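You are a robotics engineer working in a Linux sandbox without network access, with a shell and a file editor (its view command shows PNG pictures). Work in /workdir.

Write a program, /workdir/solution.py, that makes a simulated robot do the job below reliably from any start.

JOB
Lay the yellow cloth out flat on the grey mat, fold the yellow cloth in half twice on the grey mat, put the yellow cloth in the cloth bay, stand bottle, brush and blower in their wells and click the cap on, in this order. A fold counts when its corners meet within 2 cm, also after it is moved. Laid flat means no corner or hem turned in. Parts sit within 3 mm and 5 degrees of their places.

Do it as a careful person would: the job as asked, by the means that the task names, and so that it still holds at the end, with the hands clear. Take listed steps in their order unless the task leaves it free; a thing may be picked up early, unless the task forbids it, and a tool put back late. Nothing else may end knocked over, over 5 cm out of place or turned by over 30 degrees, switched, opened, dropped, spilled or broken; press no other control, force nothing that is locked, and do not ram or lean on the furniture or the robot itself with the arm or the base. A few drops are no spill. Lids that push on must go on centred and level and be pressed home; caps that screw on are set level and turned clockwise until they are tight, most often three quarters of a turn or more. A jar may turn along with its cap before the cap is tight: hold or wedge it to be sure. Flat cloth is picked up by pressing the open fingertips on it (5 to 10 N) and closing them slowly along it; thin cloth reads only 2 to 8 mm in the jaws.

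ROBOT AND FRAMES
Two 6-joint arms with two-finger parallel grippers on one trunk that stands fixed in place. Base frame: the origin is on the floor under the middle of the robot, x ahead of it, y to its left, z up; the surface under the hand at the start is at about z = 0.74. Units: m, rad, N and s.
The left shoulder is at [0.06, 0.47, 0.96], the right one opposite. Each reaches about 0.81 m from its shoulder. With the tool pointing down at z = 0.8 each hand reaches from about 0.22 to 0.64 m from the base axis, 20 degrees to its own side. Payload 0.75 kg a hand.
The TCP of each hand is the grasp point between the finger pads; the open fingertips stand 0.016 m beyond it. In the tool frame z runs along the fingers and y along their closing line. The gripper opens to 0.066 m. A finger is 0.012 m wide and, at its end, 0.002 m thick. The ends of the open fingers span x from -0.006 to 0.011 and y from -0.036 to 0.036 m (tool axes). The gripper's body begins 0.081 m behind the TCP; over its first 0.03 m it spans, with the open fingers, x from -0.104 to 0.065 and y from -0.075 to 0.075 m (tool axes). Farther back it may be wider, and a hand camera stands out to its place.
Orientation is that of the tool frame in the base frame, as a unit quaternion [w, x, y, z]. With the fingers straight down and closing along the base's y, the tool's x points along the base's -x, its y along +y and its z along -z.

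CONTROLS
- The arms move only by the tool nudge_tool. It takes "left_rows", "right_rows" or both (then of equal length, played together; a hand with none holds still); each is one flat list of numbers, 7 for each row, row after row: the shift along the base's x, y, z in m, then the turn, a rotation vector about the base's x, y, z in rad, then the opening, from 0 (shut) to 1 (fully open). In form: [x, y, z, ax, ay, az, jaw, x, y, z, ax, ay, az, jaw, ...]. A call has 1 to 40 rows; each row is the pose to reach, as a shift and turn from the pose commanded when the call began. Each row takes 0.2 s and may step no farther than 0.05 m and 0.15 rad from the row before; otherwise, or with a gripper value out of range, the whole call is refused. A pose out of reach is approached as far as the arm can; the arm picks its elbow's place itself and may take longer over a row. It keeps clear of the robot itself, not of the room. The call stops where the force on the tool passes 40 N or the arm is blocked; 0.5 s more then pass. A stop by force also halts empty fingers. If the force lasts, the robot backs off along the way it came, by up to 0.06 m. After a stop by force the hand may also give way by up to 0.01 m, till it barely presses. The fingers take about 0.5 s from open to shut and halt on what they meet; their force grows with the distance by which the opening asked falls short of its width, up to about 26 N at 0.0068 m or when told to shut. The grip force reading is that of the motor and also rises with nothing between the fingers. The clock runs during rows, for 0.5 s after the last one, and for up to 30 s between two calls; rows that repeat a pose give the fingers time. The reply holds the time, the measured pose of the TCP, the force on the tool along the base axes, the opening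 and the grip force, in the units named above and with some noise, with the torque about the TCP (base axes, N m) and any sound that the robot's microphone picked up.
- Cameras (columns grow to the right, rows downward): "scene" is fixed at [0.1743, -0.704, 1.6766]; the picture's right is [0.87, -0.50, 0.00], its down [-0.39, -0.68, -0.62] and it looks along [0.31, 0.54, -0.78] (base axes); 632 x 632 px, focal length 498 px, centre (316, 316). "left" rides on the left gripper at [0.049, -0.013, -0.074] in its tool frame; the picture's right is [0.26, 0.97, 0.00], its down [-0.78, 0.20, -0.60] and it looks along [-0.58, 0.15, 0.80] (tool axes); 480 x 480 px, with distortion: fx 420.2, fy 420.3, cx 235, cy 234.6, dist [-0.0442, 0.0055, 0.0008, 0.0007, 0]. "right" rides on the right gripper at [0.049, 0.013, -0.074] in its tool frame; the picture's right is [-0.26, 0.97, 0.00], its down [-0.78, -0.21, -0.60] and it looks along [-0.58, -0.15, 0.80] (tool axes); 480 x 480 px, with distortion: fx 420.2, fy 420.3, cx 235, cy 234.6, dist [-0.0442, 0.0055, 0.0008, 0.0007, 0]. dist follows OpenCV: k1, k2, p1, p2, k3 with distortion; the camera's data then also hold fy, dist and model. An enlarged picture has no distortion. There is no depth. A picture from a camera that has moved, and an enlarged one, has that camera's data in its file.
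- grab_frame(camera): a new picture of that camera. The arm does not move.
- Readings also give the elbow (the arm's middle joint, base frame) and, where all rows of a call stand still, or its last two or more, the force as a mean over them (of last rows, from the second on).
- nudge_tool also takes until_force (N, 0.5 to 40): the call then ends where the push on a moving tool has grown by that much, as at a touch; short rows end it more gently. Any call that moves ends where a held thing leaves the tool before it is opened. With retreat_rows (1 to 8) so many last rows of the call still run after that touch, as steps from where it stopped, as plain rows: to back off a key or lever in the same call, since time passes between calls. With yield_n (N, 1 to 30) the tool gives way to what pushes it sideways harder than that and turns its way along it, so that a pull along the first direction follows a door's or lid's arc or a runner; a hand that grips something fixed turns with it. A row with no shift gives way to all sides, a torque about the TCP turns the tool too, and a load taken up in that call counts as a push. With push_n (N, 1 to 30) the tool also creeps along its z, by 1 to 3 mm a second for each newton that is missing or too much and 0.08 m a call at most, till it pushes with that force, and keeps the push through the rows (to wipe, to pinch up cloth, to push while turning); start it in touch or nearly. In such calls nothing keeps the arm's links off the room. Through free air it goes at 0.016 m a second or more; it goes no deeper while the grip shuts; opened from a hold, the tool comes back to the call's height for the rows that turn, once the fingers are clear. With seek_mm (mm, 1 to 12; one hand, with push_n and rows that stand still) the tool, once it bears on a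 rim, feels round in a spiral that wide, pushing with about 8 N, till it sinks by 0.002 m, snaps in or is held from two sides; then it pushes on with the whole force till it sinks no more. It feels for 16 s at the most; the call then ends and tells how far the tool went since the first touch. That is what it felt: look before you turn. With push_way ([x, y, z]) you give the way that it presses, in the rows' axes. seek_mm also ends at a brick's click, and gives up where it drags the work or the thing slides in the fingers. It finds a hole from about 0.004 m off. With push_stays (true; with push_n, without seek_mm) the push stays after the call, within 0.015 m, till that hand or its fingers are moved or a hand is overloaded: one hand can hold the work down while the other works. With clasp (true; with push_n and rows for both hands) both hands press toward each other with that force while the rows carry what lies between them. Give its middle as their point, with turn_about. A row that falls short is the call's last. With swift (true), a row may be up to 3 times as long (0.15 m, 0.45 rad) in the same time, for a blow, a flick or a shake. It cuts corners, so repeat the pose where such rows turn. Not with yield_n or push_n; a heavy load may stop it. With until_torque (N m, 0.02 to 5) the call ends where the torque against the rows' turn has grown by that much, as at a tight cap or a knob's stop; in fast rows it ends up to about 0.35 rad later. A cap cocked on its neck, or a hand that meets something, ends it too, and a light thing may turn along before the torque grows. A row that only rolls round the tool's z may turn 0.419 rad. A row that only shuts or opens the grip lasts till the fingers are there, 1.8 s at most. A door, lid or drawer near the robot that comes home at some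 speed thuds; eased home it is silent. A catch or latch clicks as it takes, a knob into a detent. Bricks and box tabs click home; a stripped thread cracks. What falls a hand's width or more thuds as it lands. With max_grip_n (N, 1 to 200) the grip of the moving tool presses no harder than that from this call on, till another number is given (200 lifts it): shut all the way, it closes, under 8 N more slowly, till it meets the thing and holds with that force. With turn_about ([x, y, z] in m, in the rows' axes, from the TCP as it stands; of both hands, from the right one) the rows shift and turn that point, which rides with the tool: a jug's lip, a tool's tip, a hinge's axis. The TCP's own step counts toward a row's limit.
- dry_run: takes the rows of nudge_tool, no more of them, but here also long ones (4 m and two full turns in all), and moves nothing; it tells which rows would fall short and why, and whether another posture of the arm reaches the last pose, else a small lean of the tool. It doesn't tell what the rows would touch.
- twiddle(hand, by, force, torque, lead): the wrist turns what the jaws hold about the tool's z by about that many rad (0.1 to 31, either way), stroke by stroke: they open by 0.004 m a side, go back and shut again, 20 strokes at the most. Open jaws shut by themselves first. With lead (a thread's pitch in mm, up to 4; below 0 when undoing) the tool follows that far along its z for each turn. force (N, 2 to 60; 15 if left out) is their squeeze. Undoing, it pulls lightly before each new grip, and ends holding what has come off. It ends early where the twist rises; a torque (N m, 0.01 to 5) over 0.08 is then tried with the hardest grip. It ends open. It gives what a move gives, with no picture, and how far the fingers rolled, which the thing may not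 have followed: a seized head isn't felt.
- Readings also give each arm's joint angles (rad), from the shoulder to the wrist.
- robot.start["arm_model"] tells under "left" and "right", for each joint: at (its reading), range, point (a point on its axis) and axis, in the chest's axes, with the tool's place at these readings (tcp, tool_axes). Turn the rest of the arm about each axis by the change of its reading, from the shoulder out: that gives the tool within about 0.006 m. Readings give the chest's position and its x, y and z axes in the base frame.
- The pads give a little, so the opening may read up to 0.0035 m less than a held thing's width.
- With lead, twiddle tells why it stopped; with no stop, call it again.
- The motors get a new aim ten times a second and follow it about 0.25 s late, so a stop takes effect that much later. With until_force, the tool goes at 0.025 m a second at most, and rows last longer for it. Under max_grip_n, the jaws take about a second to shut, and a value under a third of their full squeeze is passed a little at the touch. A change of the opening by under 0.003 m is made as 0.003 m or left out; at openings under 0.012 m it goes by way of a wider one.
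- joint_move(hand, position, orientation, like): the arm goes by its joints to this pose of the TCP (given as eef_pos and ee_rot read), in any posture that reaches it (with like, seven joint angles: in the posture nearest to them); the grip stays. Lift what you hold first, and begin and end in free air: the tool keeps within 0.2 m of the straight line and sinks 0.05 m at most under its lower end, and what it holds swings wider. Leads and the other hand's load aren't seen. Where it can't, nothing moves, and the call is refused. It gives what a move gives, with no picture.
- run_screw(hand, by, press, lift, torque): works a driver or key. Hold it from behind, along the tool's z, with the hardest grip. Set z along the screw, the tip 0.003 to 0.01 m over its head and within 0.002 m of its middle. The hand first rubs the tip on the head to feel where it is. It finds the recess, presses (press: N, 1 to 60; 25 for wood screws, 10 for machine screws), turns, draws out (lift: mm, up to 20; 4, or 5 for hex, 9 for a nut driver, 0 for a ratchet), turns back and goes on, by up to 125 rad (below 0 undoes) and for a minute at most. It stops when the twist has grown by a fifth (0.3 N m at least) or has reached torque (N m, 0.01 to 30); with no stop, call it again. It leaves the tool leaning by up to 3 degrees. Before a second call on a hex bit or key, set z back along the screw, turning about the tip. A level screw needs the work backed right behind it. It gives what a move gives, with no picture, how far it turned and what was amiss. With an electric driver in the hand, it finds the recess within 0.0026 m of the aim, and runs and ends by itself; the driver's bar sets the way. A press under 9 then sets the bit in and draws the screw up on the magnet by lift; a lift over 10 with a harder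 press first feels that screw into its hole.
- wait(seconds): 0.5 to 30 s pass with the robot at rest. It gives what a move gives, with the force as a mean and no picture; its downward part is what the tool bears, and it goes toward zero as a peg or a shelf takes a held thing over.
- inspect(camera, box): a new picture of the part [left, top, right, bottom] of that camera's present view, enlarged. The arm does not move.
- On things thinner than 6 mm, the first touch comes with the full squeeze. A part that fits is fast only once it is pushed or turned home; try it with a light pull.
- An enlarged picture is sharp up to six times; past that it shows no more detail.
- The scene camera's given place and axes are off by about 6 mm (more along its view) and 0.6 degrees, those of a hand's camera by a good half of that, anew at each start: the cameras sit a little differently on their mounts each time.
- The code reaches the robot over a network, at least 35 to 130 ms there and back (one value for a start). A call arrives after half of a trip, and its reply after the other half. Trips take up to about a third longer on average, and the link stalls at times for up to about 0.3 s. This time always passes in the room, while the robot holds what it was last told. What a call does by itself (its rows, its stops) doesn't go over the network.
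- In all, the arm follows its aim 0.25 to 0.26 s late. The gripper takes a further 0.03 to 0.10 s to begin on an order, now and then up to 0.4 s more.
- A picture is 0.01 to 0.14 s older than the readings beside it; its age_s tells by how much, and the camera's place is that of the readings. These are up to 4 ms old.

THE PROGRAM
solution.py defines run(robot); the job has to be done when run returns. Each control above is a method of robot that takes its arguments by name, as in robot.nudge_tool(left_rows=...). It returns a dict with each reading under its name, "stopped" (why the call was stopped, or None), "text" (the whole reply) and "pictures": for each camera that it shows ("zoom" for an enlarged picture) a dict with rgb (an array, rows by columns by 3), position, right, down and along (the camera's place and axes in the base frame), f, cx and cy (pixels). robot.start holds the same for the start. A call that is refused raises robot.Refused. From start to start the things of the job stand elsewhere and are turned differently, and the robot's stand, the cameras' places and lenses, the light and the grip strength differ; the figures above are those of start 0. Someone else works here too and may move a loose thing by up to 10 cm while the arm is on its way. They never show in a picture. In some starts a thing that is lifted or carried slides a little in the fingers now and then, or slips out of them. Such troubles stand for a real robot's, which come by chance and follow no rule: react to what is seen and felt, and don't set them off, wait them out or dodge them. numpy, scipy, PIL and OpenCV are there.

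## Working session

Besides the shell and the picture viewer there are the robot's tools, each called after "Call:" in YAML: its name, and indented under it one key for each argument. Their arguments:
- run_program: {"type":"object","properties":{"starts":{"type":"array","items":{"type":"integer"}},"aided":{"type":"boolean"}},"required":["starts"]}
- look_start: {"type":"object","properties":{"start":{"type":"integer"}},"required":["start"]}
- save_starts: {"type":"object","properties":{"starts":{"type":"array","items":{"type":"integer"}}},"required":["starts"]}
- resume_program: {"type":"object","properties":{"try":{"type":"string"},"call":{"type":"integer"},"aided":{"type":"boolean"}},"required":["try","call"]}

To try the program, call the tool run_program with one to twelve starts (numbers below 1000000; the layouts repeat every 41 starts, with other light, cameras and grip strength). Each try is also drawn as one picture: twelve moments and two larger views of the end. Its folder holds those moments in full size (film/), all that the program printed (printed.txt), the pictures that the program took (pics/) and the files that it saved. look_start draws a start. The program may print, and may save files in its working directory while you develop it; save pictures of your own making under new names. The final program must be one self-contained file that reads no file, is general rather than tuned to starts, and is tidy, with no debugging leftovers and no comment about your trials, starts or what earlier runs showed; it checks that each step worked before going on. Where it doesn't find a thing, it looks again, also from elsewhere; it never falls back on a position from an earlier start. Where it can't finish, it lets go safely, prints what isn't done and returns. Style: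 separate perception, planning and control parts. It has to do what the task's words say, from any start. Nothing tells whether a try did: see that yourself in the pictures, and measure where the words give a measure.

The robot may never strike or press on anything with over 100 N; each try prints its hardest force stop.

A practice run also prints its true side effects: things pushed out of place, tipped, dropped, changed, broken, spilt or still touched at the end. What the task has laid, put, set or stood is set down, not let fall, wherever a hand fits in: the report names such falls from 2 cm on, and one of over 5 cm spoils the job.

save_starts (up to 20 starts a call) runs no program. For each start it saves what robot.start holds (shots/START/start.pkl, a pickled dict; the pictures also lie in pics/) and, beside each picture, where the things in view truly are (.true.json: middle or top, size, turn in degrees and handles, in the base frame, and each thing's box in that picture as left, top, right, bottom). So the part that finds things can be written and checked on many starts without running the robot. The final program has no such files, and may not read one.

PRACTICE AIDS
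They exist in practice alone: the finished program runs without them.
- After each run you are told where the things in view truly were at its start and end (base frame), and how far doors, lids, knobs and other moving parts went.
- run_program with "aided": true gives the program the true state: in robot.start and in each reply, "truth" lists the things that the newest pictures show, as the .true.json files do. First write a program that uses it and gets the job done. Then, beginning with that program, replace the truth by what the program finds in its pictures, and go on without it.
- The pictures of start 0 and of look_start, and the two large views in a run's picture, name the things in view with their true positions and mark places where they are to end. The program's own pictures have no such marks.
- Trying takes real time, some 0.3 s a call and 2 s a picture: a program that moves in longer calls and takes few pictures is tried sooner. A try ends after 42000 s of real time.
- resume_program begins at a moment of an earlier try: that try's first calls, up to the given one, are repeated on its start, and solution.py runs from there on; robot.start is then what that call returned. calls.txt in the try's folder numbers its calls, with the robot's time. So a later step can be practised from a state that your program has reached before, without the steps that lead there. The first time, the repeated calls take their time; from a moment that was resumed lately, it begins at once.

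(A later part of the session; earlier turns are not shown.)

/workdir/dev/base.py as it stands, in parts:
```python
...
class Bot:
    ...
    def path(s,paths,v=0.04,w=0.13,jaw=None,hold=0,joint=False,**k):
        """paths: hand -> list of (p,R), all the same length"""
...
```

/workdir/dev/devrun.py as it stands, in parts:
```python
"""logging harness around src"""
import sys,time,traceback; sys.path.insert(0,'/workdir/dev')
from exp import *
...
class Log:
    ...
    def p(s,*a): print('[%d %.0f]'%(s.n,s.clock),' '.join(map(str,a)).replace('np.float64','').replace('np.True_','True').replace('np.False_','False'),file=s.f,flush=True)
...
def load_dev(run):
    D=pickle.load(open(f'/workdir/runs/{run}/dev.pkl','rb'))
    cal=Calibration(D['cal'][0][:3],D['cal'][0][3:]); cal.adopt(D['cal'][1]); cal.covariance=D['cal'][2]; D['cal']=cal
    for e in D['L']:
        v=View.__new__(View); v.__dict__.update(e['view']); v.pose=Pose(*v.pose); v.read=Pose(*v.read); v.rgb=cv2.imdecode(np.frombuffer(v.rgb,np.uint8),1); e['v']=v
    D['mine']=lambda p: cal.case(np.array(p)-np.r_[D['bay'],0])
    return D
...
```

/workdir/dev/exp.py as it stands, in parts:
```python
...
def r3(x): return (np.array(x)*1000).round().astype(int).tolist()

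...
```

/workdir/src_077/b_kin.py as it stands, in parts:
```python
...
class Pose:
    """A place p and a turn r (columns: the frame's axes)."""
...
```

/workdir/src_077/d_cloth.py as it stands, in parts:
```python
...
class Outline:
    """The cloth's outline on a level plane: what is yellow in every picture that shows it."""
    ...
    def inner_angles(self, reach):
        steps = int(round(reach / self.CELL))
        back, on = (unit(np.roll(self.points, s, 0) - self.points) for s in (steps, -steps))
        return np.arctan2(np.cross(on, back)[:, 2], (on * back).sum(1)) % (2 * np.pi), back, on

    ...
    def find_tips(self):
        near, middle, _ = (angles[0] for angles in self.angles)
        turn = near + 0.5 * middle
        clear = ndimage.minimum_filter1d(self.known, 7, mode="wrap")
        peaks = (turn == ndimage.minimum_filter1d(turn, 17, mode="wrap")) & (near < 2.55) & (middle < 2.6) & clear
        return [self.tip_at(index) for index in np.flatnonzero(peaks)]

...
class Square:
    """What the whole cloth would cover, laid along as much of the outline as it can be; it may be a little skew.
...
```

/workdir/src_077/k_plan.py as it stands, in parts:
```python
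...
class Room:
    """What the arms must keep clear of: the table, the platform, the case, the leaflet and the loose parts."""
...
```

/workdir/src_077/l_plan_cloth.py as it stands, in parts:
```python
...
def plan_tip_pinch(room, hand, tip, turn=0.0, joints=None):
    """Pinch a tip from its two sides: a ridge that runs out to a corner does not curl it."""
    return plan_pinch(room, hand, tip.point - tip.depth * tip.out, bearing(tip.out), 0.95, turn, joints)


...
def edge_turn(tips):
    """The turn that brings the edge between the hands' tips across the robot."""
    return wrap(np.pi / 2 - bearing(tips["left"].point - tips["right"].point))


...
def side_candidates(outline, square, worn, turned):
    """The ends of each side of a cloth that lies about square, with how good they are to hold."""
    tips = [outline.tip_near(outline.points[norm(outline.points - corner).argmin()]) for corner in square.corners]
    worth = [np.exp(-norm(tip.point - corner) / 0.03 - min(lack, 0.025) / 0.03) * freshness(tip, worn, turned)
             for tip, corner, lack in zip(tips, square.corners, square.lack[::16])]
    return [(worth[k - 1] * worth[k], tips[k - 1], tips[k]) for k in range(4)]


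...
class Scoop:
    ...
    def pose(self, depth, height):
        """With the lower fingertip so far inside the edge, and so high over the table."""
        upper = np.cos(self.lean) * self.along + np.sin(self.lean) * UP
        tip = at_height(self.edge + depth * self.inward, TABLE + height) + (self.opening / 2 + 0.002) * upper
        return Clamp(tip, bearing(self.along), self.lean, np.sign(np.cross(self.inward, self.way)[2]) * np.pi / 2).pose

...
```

View /tmp/a.png

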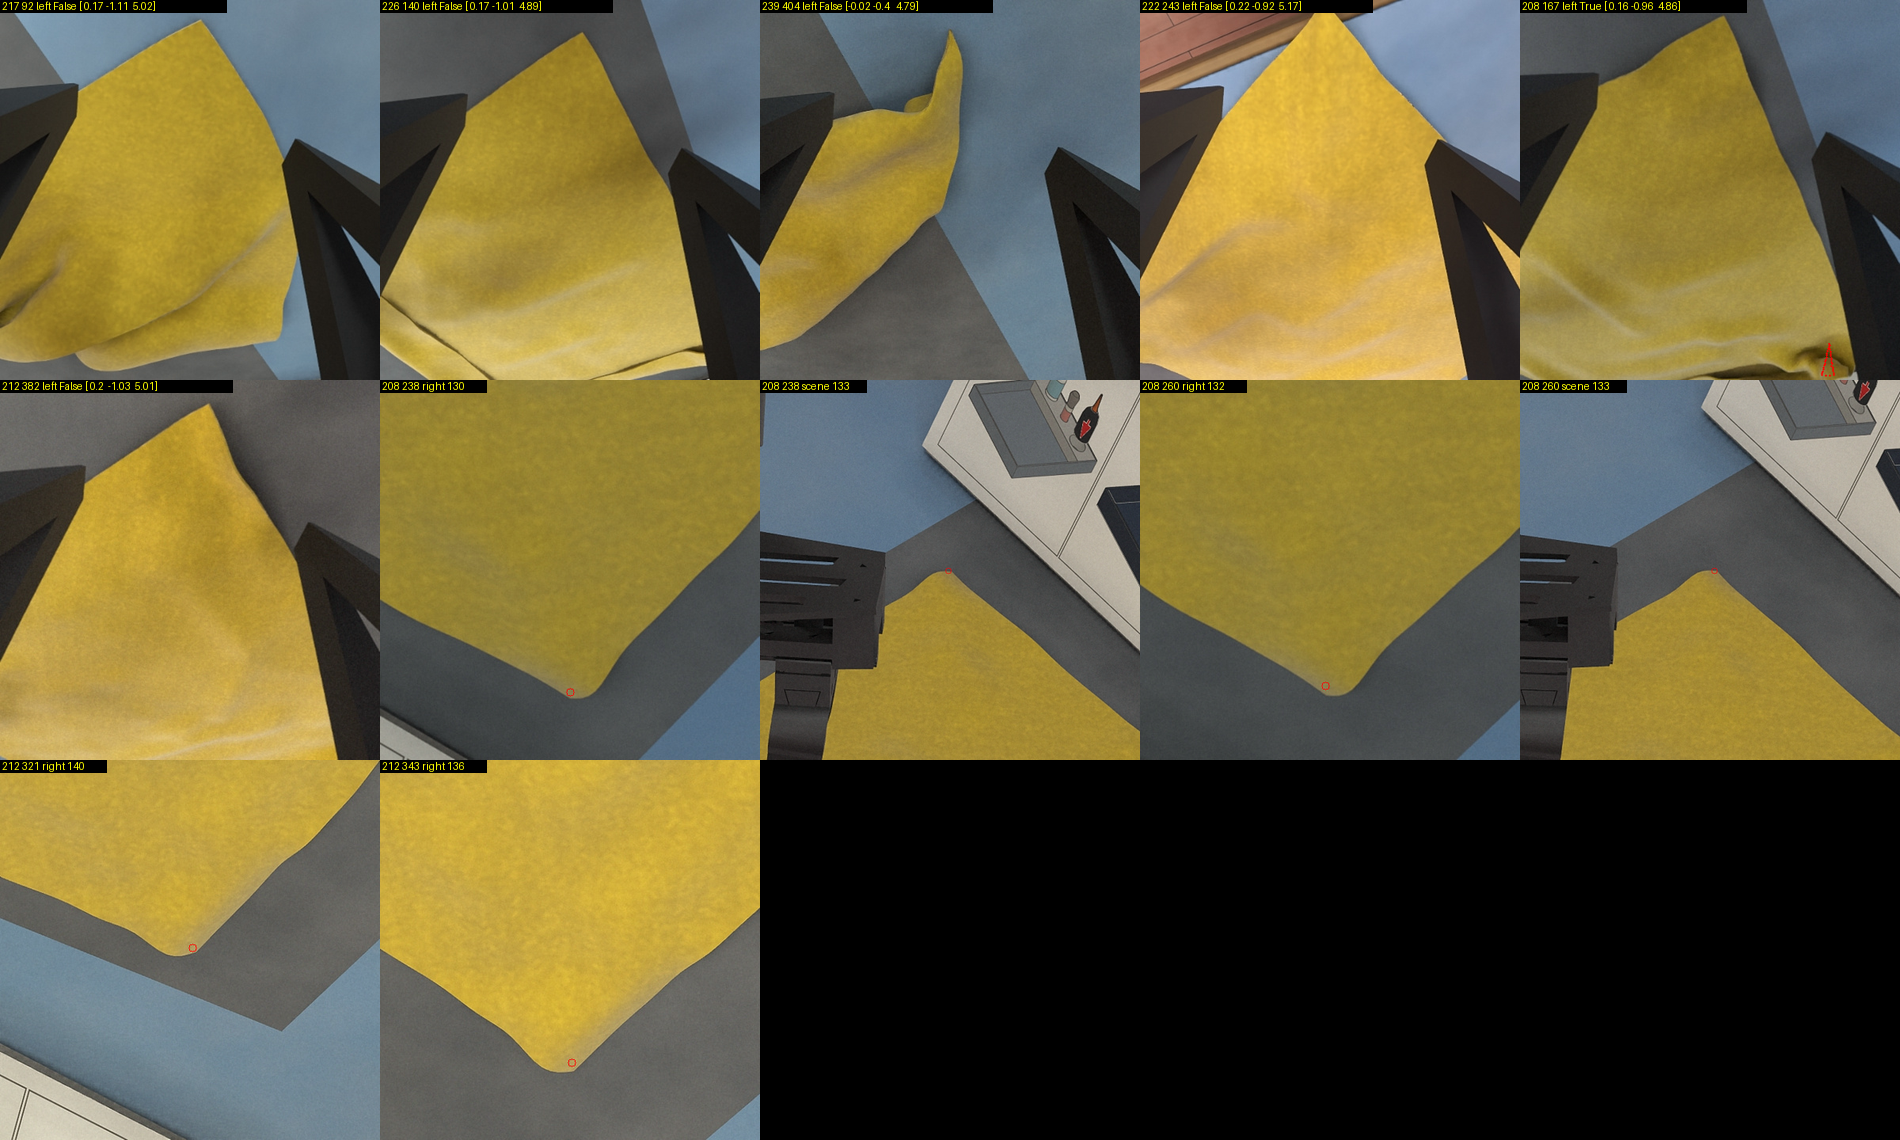

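```bash
cd /workdir; grep -n "def robot_mask" -B2 -A32 src/*.py | cut -d- -f3- | cut -c1-170; grep -n "^class View" -A48 src/c_calib.py | cut -c1-170; cat src/k_plan.py
```

```text
src/c_calib.py:361:def robot_mask(view, arms):
    """Pixels that the robot itself may cover."""
    mask = np.zeros(view.size[::-1], np.uint8)
    for hand in HANDS:
        if hand == view.camera:
            tool = view.pose @ arms[hand].mount.inv()
            inward = np.array([0, (JAW_SPAN - view.opening[hand]) / 2 + 0.001, 0])
            hull = np.vstack([FINGER + [0, 0, 0.002], [[0.035, 0.036, -0.05], [0.035, 0.08, -0.06],
                                                       [-0.03, 0.037, -0.06], [-0.03, 0.08, -0.06]]]) - inward
            for side in (1, -1):
                points = hull * [1, side, 1]
                pairs = np.linspace(points[:, None], points[None], 8).reshape(-1, 3)
                pairs = tool(pairs)[(tool(pairs) - view.pose.p) @ view.pose.r[:, 2] > 0.01]
                fill(mask, cv2.convexHull(view.project(pairs).astype(np.float32))[:, 0], 1)
            mask = cv2.dilate(mask, np.ones((5, 5), np.uint8))
            continue
        for centre, radius in zip(*robot_balls(arms[hand], view.joints[hand])):
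            depth = (centre - view.pose.p) @ view.pose.r[:, 2]
            if depth > 0.05:
                pixel = tuple(int(v) for v in np.clip(view.project(centre), -5000, 5000))
                cv2.circle(mask, pixel, int(1.1 * radius * view.focal[0] / depth) + 2, 1, -1)
    return mask > 0


# Balls (x, y, z, radius) that cover a gripper, in its tool frame.
GRIPPER_BALLS = np.array(
    [[0.004, y, 0.006, 0.011] for y in (-0.034, -0.017, 0, 0.017, 0.034)]
    + [[0.002, y, -0.015, 0.016] for y in (-0.038, 0, 0.038)] + [[0, y, -0.045, 0.024] for y in (-0.044, 0, 0.044)]
    + [[0, y, -0.088, 0.032] for y in (-0.05, 0, 0.05)] + [[0.047, y, -0.09, 0.02] for y in (-0.013, 0.013)]
    + [[-0.045, 0, -0.11, 0.028], [-0.078, -0.012, -0.108, 0.028], [-0.078, 0.012, -0.108, 0.028],
       [0, 0, -0.13, 0.042], [0, 0, -0.165, 0.04]])
FINGER_BALLS = 11  # so many of them, the first, cover the fingers

26:class View:
27-    """A picture with its camera. `pose` is the camera's true pose as far as it is known."""
28-
29-    def __init__(self, camera, picture, joints, opening):
30-        self.camera, self.rgb, self.joints, self.opening = camera, picture["rgb"], joints, opening
31-        axes = np.column_stack([picture["right"], picture["down"], picture["along"]])
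32-        self.read = Pose(picture["position"], Rotation.from_matrix(axes).as_matrix())
33-        self.pose = self.read
34-        self.focal = np.array([picture["f"], picture.get("fy", picture["f"])], float)
35-        self.centre = np.array([picture["cx"], picture["cy"]], float)
36-        self.dist = np.array(picture.get("dist", np.zeros(5)), float)
37-        self.size = np.array(self.rgb.shape[1::-1])
38-
39-    def colours(self, blur=0.7):
40-        logs = np.log(cv2.GaussianBlur(self.rgb.astype(np.float32), (0, 0), blur) + 4)
41-        return np.dstack([logs[..., 0] - logs[..., 1], logs[..., 2] - logs[..., 1], logs[..., 1]])
42-
43-    def project(self, points, pose=None):
44-        pose = pose or self.pose
45-        local = (np.asarray(points) - pose.p) @ pose.r
46-        xy = np.clip(local[..., :2] / np.maximum(local[..., 2:], 1e-3), -2, 2)
47-        x, y, k = xy[..., 0], xy[..., 1], self.dist
48-        r2 = x * x + y * y
49-        gain = 1 + r2 * (k[0] + r2 * (k[1] + r2 * k[4]))
50-        return self.centre + self.focal * np.stack([x * gain + 2 * k[2] * x * y + k[3] * (r2 + 2 * x * x),
51-                                                    y * gain + k[2] * (r2 + 2 * y * y) + 2 * k[3] * x * y], -1)
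52-
53-    def rays(self, pixels):
54-        pixels = np.asarray(pixels, float)
55-        matrix = np.array([[self.focal[0], 0, self.centre[0]], [0, self.focal[1], self.centre[1]], [0, 0, 1]])
56-        xy = cv2.undistortPoints(pixels.reshape(-1, 1, 2), matrix, self.dist).reshape(pixels.shape)
57-        return unit(at_height(xy, 1.0) @ self.pose.r.T)
58-
59-    def on_plane(self, pixels, z):
60-        rays = self.rays(pixels)
61-        return self.pose.p + rays * ((z - self.pose.p[2]) / np.minimum(rays[..., 2], -1e-3))[..., None]
62-
63-    def shows(self, points, margin=0):
64-        pixels = self.project(points)
65-        ahead = (np.asarray(points) - self.pose.p) @ self.pose.r[:, 2] > 0.03
66-        return ahead & np.all((pixels >= margin) & (pixels <= self.size - 1 - margin), -1)
67-
68-    def edge_normals(self, points, tangents, pose=None):
69-        pixels = self.project(points, pose)
70-        along = unit(self.project(points + 1e-3 * unit(tangents), pose) - pixels)
71-        return pixels, np.column_stack([-along[:, 1], along[:, 0]])
72-
73-    def sharpen(self, pixels, normals):
74-        """Move edge pixels along their normals to the middle of the colour step."""
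# ======================================================================================================
# Planning: the room and paths through it
# ======================================================================================================
ARM_GAP = 0.03
LEAST_WRIST_BEND = 0.3  # nearer to straight, the wrist would have to spin
LEVEL = np.zeros(3)
AHEAD, LEFTWARD = heading(0), heading(np.pi / 2)


def finger_points(opening):
    """Points on the edges of both fingers, in the tool frame."""
    tip = np.array([[-0.001, 0, 0.0155], [0.010, 0, 0.0155], [0.010, 0.003, 0.0155], [-0.001, 0.003, 0.0155]])
    root = np.array([[-0.022, 0.005, -0.046], [0.022, 0.005, -0.046], [0.022, 0.027, -0.046], [-0.022, 0.027, -0.046]])
    edges = np.linspace(tip, root, 7)
    points = np.vstack([edges.reshape(-1, 3), (edges[:, 2] + edges[:, 3]) / 2]) + [0, opening / 2, 0]
    return np.vstack([points, points * [1, -1, 1]])


class Room:
    """What the arms must keep clear of: the table, the platform, the case, the leaflet and the loose parts."""

    def __init__(self, calibration):
        self.calibration = calibration
        self.parts, self.bay_filled = {}, False
        self.pushed_case = None  # the case's frame, once it has been touched
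        self.leaflet, self.leaflet_half = calibration.mat @ Pose([MAT_HALF - 0.075, 0, 0], np.eye(3)), 0.36

    @property
    def case(self):
        return self.pushed_case or self.calibration.case

    def on_table(self, point):
        """Whether a point is over the part of the table that the job's things can be on."""
        x, y, _ = self.calibration.case.inv()(point)
        before_leaflet = self.leaflet.inv()(point)[0] < 0 or abs(self.leaflet.inv()(point)[1]) > self.leaflet_half
        return bool(-0.225 < x < 0.32 and -0.36 < y < 0.8 and before_leaflet)

    def distance(self, points, skip=()):
        """How far points are from all but the table."""
        in_case, (x, y, z) = self.case.inv()(points), self.leaflet.inv()(points).T
        before = (z - TABLE) * np.sin(LEAFLET_LEAN) - x * np.cos(LEAFLET_LEAN)
        gaps = [np.maximum(before, np.maximum(z - LEAFLET_TOP, np.abs(y) - self.leaflet_half))]
        if "case" not in skip:
            to_wall = BAY_HALF - np.abs(in_case[:, :2]).max(1)
            outside = np.minimum(box_distance(in_case, CASE_BOX, CASE_TOP), box_distance(in_case, BOARD_BOX, BOARD_TOP))
            gaps.append(np.where((to_wall > 0) & (not self.bay_filled), np.hypot(to_wall, np.maximum(z - CASE_TOP, 0)), outside))
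        gaps += [part.distance(points) for name, part in self.parts.items() if name not in skip]
        return np.min(gaps, 0)

    def clearance(self, hand, q, opening=JAW_SPAN, skip=(), load=None):
        """The arm's least gap to the room; its fingers may touch the table. `load`: balls in the tool frame."""
        arm = self.calibration.arm[hand]
        tool = arm.tool(q)
        centres, radii = (column[FINGER_BALLS:-10] for column in robot_balls(arm, q))
        gaps = [np.minimum(self.distance(centres, skip), centres[:, 2] - TABLE) - radii,
                box_distance(centres, (-1, PLATFORM_FRONT - 0.03, -1, 1), PLATFORM_TOP) - radii,
                self.distance(tool(finger_points(opening)), skip)]
        if load is not None:
            gaps.append(self.distance(tool(load[:, :3]), skip) - load[:, 3])
        return min(gap.min() for gap in gaps)

    def arms_apart(self, joints):
        (a, a_radii), (b, b_radii) = (robot_balls(self.calibration.arm[hand], joints[hand]) for hand in HANDS)
        return (norm(a[:, None] - b[None]) - a_radii[:, None] - b_radii[None]).min()

    def admits(self, hand, pose, opening, margin=0.01, joints=None, **options):
        """The joint readings for a pose that is well within reach and clear, also of the other arm's `joints`."""
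        arm = self.calibration.arm[hand]
        q = arm.joints(pose)
        farther = pose.shifted(0.016 * unit(at_height(pose.p - SHOULDER[hand], 0)))
        if q is None or q[4] < LEAST_WRIST_BEND or arm.joints(farther) is None:
            return None
        if joints is not None and self.arms_apart({**joints, hand: q}) < ARM_GAP:
            return None
        return q if self.clearance(hand, q, opening, **options) >= margin else None


def straight_path(arm, q, poses, counts=None):
    """Joint readings that take the tool from q along straight lines through the poses, or None."""
    path, last = [q], arm.tool(q)
    for k, pose in enumerate(poses):
        count = counts[k] if counts else steps_between(last, pose)
        for t in np.arange(1, count + 1) / count:
            q = arm.joints(last.towards(pose, t), path[-1])
            if q is None or np.abs(q - path[-1]).max() > 0.6:
                return None
            path.append(q)
        last = pose


def steps_between(a, b):
    shift, turn = a.gap(b)
    return int(max(shift / 0.015, turn / 0.06)) + 1


def joint_path(q, goal):
    return np.linspace(q, goal, int(np.abs(goal - q).max() / 0.04) + 2)


def stretch_paths(paths):
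    """Resample the hands' paths to one length."""
    count = max(len(path) for path in paths.values())
    return {hand: resample(path, np.linspace(0, len(path) - 1, count)) for hand, path in paths.items()}


def resample(path, places):
    return np.column_stack([np.interp(places, np.arange(len(path)), column) for column in np.transpose(path)])


def free_paths(room, hand, q, goal, opening, load=None):
    """Paths from q to the goal's joints that keep clear of the room, the shortest first."""
    arm = room.calibration.arm[hand]
    ends = [room.clearance(hand, end, opening, load=load) for end in (q, goal)]
    low = min(arm.tool(end).p[2] for end in (q, goal))
    for height in (0.0, 0.87, 0.93, 1.0, 1.07, 1.14):
        legs = []
        for end in (q, goal):
            pose = arm.tool(end)
            inward = unit(at_height(SHOULDER[hand] - pose.p, 0)) * max(0, height - pose.p[2])
            options = (straight_path(arm, end, [Pose(at_height(pose.p + share * inward, max(pose.p[2], height)), pose.r)])
                       for share in (0, 0.3, 0.7))
            legs.append(next((leg for leg in options if leg is not None), None))
        if legs[0] is None or legs[1] is None:
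            continue
        across = joint_path(legs[0][-1], legs[1][-1])
        tight = [(legs[0], min(ends[0], 0.02) - 0.004), (across, min(*ends, 0.035) - 0.003),
                 (legs[1], min(ends[1], 0.02) - 0.004)]
        if (all(room.clearance(hand, step, opening, load=load) >= margin for leg, margin in tight for step in leg)
                and all(arm.tool(step).p[2] >= max(min(low, 0.9) - 0.01, 0.83) for step in across)):
            yield np.vstack([legs[0], across[1:], legs[1][-2::-1]])


def looking_pose(hand, target, turn, distance):
    """The tool pose with this turn whose camera has the target in the free middle of its picture."""
    mount = CAMERA_MOUNT[hand]
    sight = turn @ mount.r @ unit([-0.03 * SIDE[hand], -0.14, 1])
    return Pose(target - distance * sight - turn @ mount.p, turn)


def plan_view(room, hand, target, distance, joints=None, swing=0.0, tilt=-0.3, roll=0.0, load=None):
    """Joint readings from which the hand's camera sees the target, as nearly as asked as the arm can; or None."""
    options = sorted(((abs(more) + 0.6 * abs(turn) + 5 * nearer, more, turn, nearer) for nearer in (0, 0.06, 0.12)
                      for more in (0, -0.15, 0.15, 0.3, 0.45, 0.6, 0.8, 1.0) for turn in (0, 0.4, -0.4, 0.9, -0.9)))
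    for _, more, turn, nearer in options:
        facing = bearing(target - SHOULDER[hand]) + swing + turn
        pose = looking_pose(hand, target, tool_turn(facing, tilt + more, roll), max(distance - nearer, 0.17))
        q = room.admits(hand, pose, JAW_SPAN, 0.035, joints, load=load)
        if q is not None and pose.p[2] > TABLE + 0.06:
            return q
    return None


def resting_joints(room, hand):
    return room.calibration.arm[hand].joints(Pose([0.36, -0.42 * SIDE[hand], 1.07], tool_turn(0.0)))
```

```bash
cd /workdir/runs; grep -l "shake_out" 0[67]*/log.txt | while read f; do echo == $f; grep -B6 -A2 -E "ACT shake_out|shake_out raised" $f | grep -E "pinched|raised|ACT|outline|hang|FAILED|F1|F2|BAY" | sed 's/, /,/g' | cut -c1-170; done | head -70; cd ../dev; python - <<'EOF'
import sys,re; sys.path.insert(0,'/workdir/dev')
from devrun import *
for s in (217,226,239,222,208,212,242):
    D=load_dev(f'078_start{s}'); room=Room(D['cal']); room.leaflet,room.leaflet_half=Pose(*D['leaflet']),.23
    for ev in [e for e in D['events'] if e['kind']=='outline' and e['stage']=='spread' and e['area']>.6*CLOTH_SIDE**2][:4]:
        o=Outline.__new__(Outline); o.points,o.known,o.centre,o.area=ev['points'],ev['known'],ev['centre'],ev['area']; o.angles=[o.inner_angles(r) for r in (.012,.03,.07)]; o.tips=o.find_tips()
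        q=Square(o); out=[]
        for k,(w,a,b) in enumerate(side_candidates(o,q,[],False)):
            c=[]
            for tips in ({"left":a,"right":b},{"left":b,"right":a}):
                t=edge_turn(tips)
                if abs(t)<2:
                    P=[plan_tip_pinch(room,h,x,t) for h,x in tips.items()]
                    if None not in P: c.append('%.1f/%.1f'%(P[0][1],P[1][1]))
            out.append('%s %.2f %s'%('NRFL'[k],w,','.join(c) or '-'))
        print(s,ev['n'],r3(q.pose.p[:2]),' | '.join(out))
EOF
```

```text
== 073_start167/log.txt
[234 382] pinched {'r': (3,24,[336,4,743],0.0078)} ([[623,-21,749],[617,-16,744],[312,11,742],[325,15,761]],0.45)
[236 389] hang {'r': (3,30,[456,150,1065],0.0027)} ([[420,192,799],[500,73,743],[482,242,793],[428,143,1072]],0.16)
[240 397] ACT shake_out ([[414,111,744],[499,74,744],[450,139,746],[428,-118,760]],0.29)
[240 397] FAILED shake the first fold is uneven ['advance_cloth','start_anew']
[243 401] outline area 0.31 ([[414,111,744],[499,73,744],[450,139,746],[428,-118,760]],0.29) [((0.7),3,9),((0.37),1,58),((0.94),0,42)]
== 073_start171/log.txt
[406 717] BAY max 24 [53,71,761] outline [-91,-88] [80,77] excess 13 406
[412 734] pinched {'r': (3,17,[526,-319,756],0.0034)} ([[534,-298,755],[537,-294,754],[539,-305,762],[528,-302,755]],0.23)
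[412 734] carry raised Failed('the right hand cannot hold the cloth there')
[412 734] shake_out raised Failed('the right hand cannot hold the cloth there')
[412 734] FAILED shake the right hand cannot hold the cloth there ['lay','carry','plan_carry','clear_hold']
== 073_start173/log.txt
[453 663] pinched {'r': (1,11,[552,-14,746],0.0027)} ([[568,-2,754],[543,-15,740],[560,-4,741],[572,1,741]],0.25)
[455 670] hang {'r': (0,19,[400,184,1062],0.0025)} ([[414,182,1049],[428,214,819],[391,73,741],[404,230,796]],0.15)
[459 678] ACT shake_out ([[413,-173,741],[448,108,759],[394,65,741],[405,132,761]],0.32)
[459 678] FAILED shake the second fold is uneven ['advance_cloth','start_anew']
[462 683] outline area 0.31 ([[413,-173,741],[448,108,759],[394,65,741],[405,132,761]],0.32) [((1.0),0,6),((0.67),1,39),((1.0),3,92)]
== 073_start176/log.txt
[315 513] F1 far/near [-19,17,-6] [-15,-26,16] sheet [319,147,332,157] 16 excess 22 315
[322 526] pinched {'r': (1,24,[324,-19,743],0.0008)} ([[296,-11,742],[316,3,741],[619,-39,747],[599,-21,741]],0.5)
[323 532] carry raised Failed('the cloth slipped out')
[323 532] shake_out raised Failed('the cloth slipped out')
[323 532] FAILED shake the cloth slipped out ['shake_out','drag','lay','carry']
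[332 545] outline area 0.27 ([[523,236,748],[489,172,741],[479,1,745],[431,158,741]],0.29) [((1.0),2,50),((1.0),0,33)]
[332 545] F1 far/near [-105,127,-4] [7,73,7] sheet [142,312,142,312] 70 excess 170 332
[332 545] shake_out raised Failed('the cloth is out of reach')
[332 545] FAILED shake the cloth is out of reach ['start_anew','<lambda>','shake_out','plan_shake']
[335 549] outline area 0.29 ([[523,236,748],[489,172,741],[479,1,745],[431,158,741]],0.29) [((0.85),2,49),((1.0),0,59)]
[335 549] F1 far/near [-108,124,-4] [5,73,7] sheet [144,338,144,338] 72 excess 185 335
[335 549] shake_out raised Failed('the cloth is out of reach')
[335 549] FAILED shake the cloth is out of reach ['start_anew','<lambda>','shake_out','plan_shake']
[338 552] outline area 0.30 ([[523,236,748],[489,172,741],[479,1,745],[431,158,741]],0.29) [((0.87),2,49),((1.0),0,60)]
[338 552] F1 far/near [-108,124,-4] [5,73,7] sheet [144,339,144,339] 71 excess 186 338
[338 552] shake_out raised Failed('the cloth is out of reach')
[338 552] FAILED shake the cloth is out of reach ['start_anew','<lambda>','shake_out','plan_shake']
[341 556] outline area 0.28 ([[523,236,748],[489,172,741],[479,1,745],[431,158,741]],0.29) [((1.0),2,49),((1.0),0,48)]
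== 073_start178/log.txt
[227 370] pinched {'r': (2,21,[569,-26,747],0.0028)} ([[578,4,743],[580,5,741],[579,-9,752],[577,6,747]],0.25)
[229 378] hang {'r': (2,23,[449,153,1065],0.0024)} ([[465,49,743],[486,198,809],[464,146,1050],[447,201,803]],0.15)
[233 387] ACT shake_out ([[475,45,741],[488,101,771],[473,-186,746],[444,101,760]],0.3)
[233 387] FAILED shake the second fold is uneven ['advance_cloth','start_anew']
[236 391] outline area 0.29 ([[475,45,741],[488,101,771],[473,-186,746],[444,101,760]],0.3) [((1.0),2,19),((1.0),2,5),((1.0),1,41),((1.0),3,86)]
== 073_start179/log.txt
[338 495] pinched {'r': (0,18,[532,-421,756],0.0031)} ([[544,-408,753],[549,-404,752],[551,-399,775],[551,-399,771]],0.24)
[340 505] hang {'r': (2,30,[445,154,1065],0.0031)} ([[502,122,776],[505,125,812],[447,129,1049],[450,126,1052]],0.09)
[344 523] ACT shake_out ([[543,61,743],[531,43,743],[476,-190,754],[484,-184,748]],0.37)
[344 523] FAILED shake it does not lie well in the bay ['advance_cloth','start_anew']
[347 528] outline area 0.36 ([[543,61,743],[531,43,743],[476,-190,754],[484,-184,748]],0.37) [((1.0),3,5),((1.0),0,1),((1.0),1,152)]
== 073_start184/log.txt
[290 470] F2 max 30 near-far [3,13,4] sheet [161,171,155,147] 8 excess 18 290
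[300 487] pinched {'r': (0,14,[560,-11,748],0.0011)} ([[571,-8,740],[566,11,741],[573,19,743],[566,11,747]],0.25)
[301 494] carry raised Failed('the cloth slipped out')
[301 494] shake_out raised Failed('the cloth slipped out')
[301 494] FAILED shake the cloth slipped out ['shake_out','drag','lay','carry']
== 073_start188/log.txt
[207 342] pinched {'r': (1,22,[579,-16,748],0.0019)} ([[590,9,743],[588,3,741],[591,-1,765],[587,12,745]],0.25)
[209 351] hang {'r': (2,19,[448,144,1060],0.0018)} ([[466,48,745],[499,137,798],[451,139,1042],[465,188,794]],0.11)
[213 359] ACT shake_out ([[463,47,742],[497,81,753],[435,-153,744],[477,140,754]],0.29)
[213 359] FAILED shake the second fold is uneven ['advance_cloth','start_anew']
[216 364] outline area 0.28 ([[463,47,742],[497,81,753],[435,-153,744],[477,140,754]],0.29) [((1.0),2,5),((0.4),2,38),((0.56),3,79)]
== 073_start190/log.txt
[240 385] pinched {'r': (1,21,[564,-25,747],0.0017)} ([[571,-6,742],[572,-7,741],[574,-6,765],[586,-1,744]],0.26)
[242 393] hang {'r': (2,30,[398,150,1061],0.0017)} ([[377,67,741],[441,157,798],[414,133,1043],[420,180,809]],0.13)
[246 401] ACT shake_out ([[377,56,741],[440,75,769],[410,-233,742],[414,64,749]],0.33)
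[246 401] FAILED shake the second fold is uneven ['advance_cloth','start_anew']
[251 408] outline area 0.31 ([[377,56,741],[440,75,769],[410,-233,742],[414,64,749]],0.33) [((1.0),2,6),((1.0),1,27),((0.41),0,85)]
== 073_start195/log.txt
[252 415] pinched {'r': (0,18,[559,-1,748],0.0025)} ([[566,13,742],[567,18,741],[560,22,752],[567,29,744]],0.25)
[254 424] hang {'r': (2,28,[449,146,1060],0.0025)} ([[427,48,741],[471,145,810],[470,143,1041],[414,185,810]],0.14)
217 81 [498, -91] N 0.03 0.0/0.2 | R 0.02 - | F 0.16 - | L 0.27 -
217 105 [403, -145] N 0.01 0.1/0.0 | R 0.03 - | F 0.69 - | L 0.39 0.2/0.8
226 68 [502, -92] N 0.04 0.0/0.0 | R 0.00 - | F 0.02 - | L 0.19 -
226 75 [503, -92] N 0.04 0.0/0.0 | R 0.00 - | F 0.02 - | L 0.20 -
226 96 [432, -68] N 0.03 0.1/0.0 | R 0.61 - | F 0.04 - | L 0.00 -
226 275 [332, -47] N 0.00 0.0/0.1 | R 0.00 2.8/0.2 | F 0.07 1.2/0.4 | L 0.01 1.0/1.0,0.2/0.7
239 69 [574, -74] N 0.01 0.2/0.1 | R 0.00 - | F 0.00 - | L 0.10 -
239 252 [474, -38] N 0.02 0.1/0.0 | R 0.49 - | F 0.08 2.3/1.3 | L 0.00 2.5/0.2
239 269 [387, -6] N 0.02 0.1/0.3 | R 0.69 1.9/0.2 | F 0.05 0.5/0.3 | L 0.00 0.6/0.3
239 288 [496, -31] N 0.01 0.1/0.0 | R 0.06 - | F 0.09 2.6/2.2 | L 0.01 2.7/2.5
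222 88 [503, -129] N 0.10 0.0/0.1 | R 0.02 - | F 0.01 - | L 0.03 -
222 110 [440, -152] N 0.15 0.0/0.0 | R 0.07 - | F 0.01 - | L 0.02 0.2/0.5
222 123 [460, 15] N 0.22 0.1/0.0 | R 0.32 - | F 0.09 - | L 0.06 0.2/1.3
222 130 [460, 14] N 0.23 0.1/0.0 | R 0.34 - | F 0.10 - | L 0.07 0.2/1.2
208 88 [515, -45] N 0.43 0.0/0.0 | R 0.11 - | F 0.05 - | L 0.21 -
208 95 [515, -46] N 0.42 0.0/0.0 | R 0.10 - | F 0.02 - | L 0.10 2.6/2.3
208 116 [445, -69] N 0.27 0.1/0.0 | R 0.44 - | F 0.20 2.5/0.5 | L 0.12 2.7/0.6
208 131 [475, -62] N 0.51 0.0/0.0 | R 0.57 - | F 0.46 - | L 0.41 -
212 94 [536, -5] N 0.02 0.0/0.1 | R 0.26 - | F 0.02 2.5/2.4 | L 0.00 2.8/2.1
212 113 [508, -24] N 0.22 0.0/0.0 | R 0.08 - | F 0.01 1.1/1.3 | L 0.02 1.5/2.1
212 130 [491, -40] N 0.27 0.0/0.0 | R 0.42 - | F 0.57 - | L 0.35 -
212 150 [435, -31] N 0.12 0.1/0.0 | R 0.30 2.6/1.0 | F 0.81 1.9/1.0 | L 0.33 2.2/2.2
242 89 [483, -79] N 0.00 0.3/0.1 | R 0.04 - | F 0.02 - | L 0.00 -
242 106 [477, -75] N 0.00 0.2/0.0 | R 0.03 - | F 0.08 - | L 0.00 -
242 168 [502, -138] N 0.04 0.0/0.2 | R 0.01 - | F 0.06 - | L 0.41 -
242 194 [382, -141] N 0.15 0.3/0.0 | R 0.27 - | F 0.51 2.5/0.3 | L 0.28 2.5/0.5,0.4/0.7
```

```bash
cd /workdir; wc -l src/*.py; ls dev queue; cat queue/all.py
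```

```text
    57 src/a_head.py
   187 src/b_kin.py
   458 src/c_calib.py
   220 src/d_cloth.py
   353 src/e_parts.py
   155 src/k_plan.py
   465 src/l_plan_cloth.py
   111 src/l_plan_parts.py
   234 src/m_control.py
   585 src/n_cloth.py
   279 src/o_parts.py
    52 src/p_survey.py
   100 src/q_job.py
  3256 total
dev:
__pycache__
base.py
baypics.py
cal_16.pkl
cal_2.pkl
cal_20.pkl
cal_24.pkl
cal_3.pkl
cal_38.pkl
cal_7.pkl
cal_9.pkl
corners.py
corners2.py
devrun.py
dogear.py
dogear2.py
down.pkl
ears.py
edges.py
exp.py
f1num.py
f1reg.py
f1stage.py
f1tab.py
f2pics.py
f2stage.py
f2tab.py
first.py
first2.py
fits.pkl
hangnum.py
hangs.py
heap3.py
heap4.py
heap5.py
heap6.py
heaps.py
heaps2.py
job029.py
jobs.py
jobs_old.py
late.py
late2.py
lays.py
lib.py
m1.png
m2.png
mock.py
montage.py
onmat.py
pdata.py
pics.py
runner.py
seq.py
sheet.py
shots.py
show.py
story.py
stow.py
sttab.py
sub.py
summ.py
swing.py
t_c.py
t_cal.py
t_cap.py
t_cloth.py
t_down.py
t_down2.py
t_down3.py
t_down4.py
t_ears2.py
t_ears3.py
t_f1.py
t_f2.py
t_find.py
t_fing.py
t_first.py
t_fit.py
t_fix.py
t_flip.py
t_flip2.py
t_geo.py
t_hand.py
t_hand2.py
t_hand3.py
t_held.py
t_kin.py
t_kin2.py
t_kin3.py
t_lay.py
t_ov.py
t_p2.py
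t_pair.py
t_parts.py
t_pplan.py
t_reach.py
t_rel.py
t_sag.py
t_servo.py
t_sits.py
t_skew.py
t_sq.py
t_st.py
t_tidy.py
t_tidy2.py
tops.py
vis.py
vv.py
way.py

queue:
all.py
lay1.py
begin(720)
full()
```

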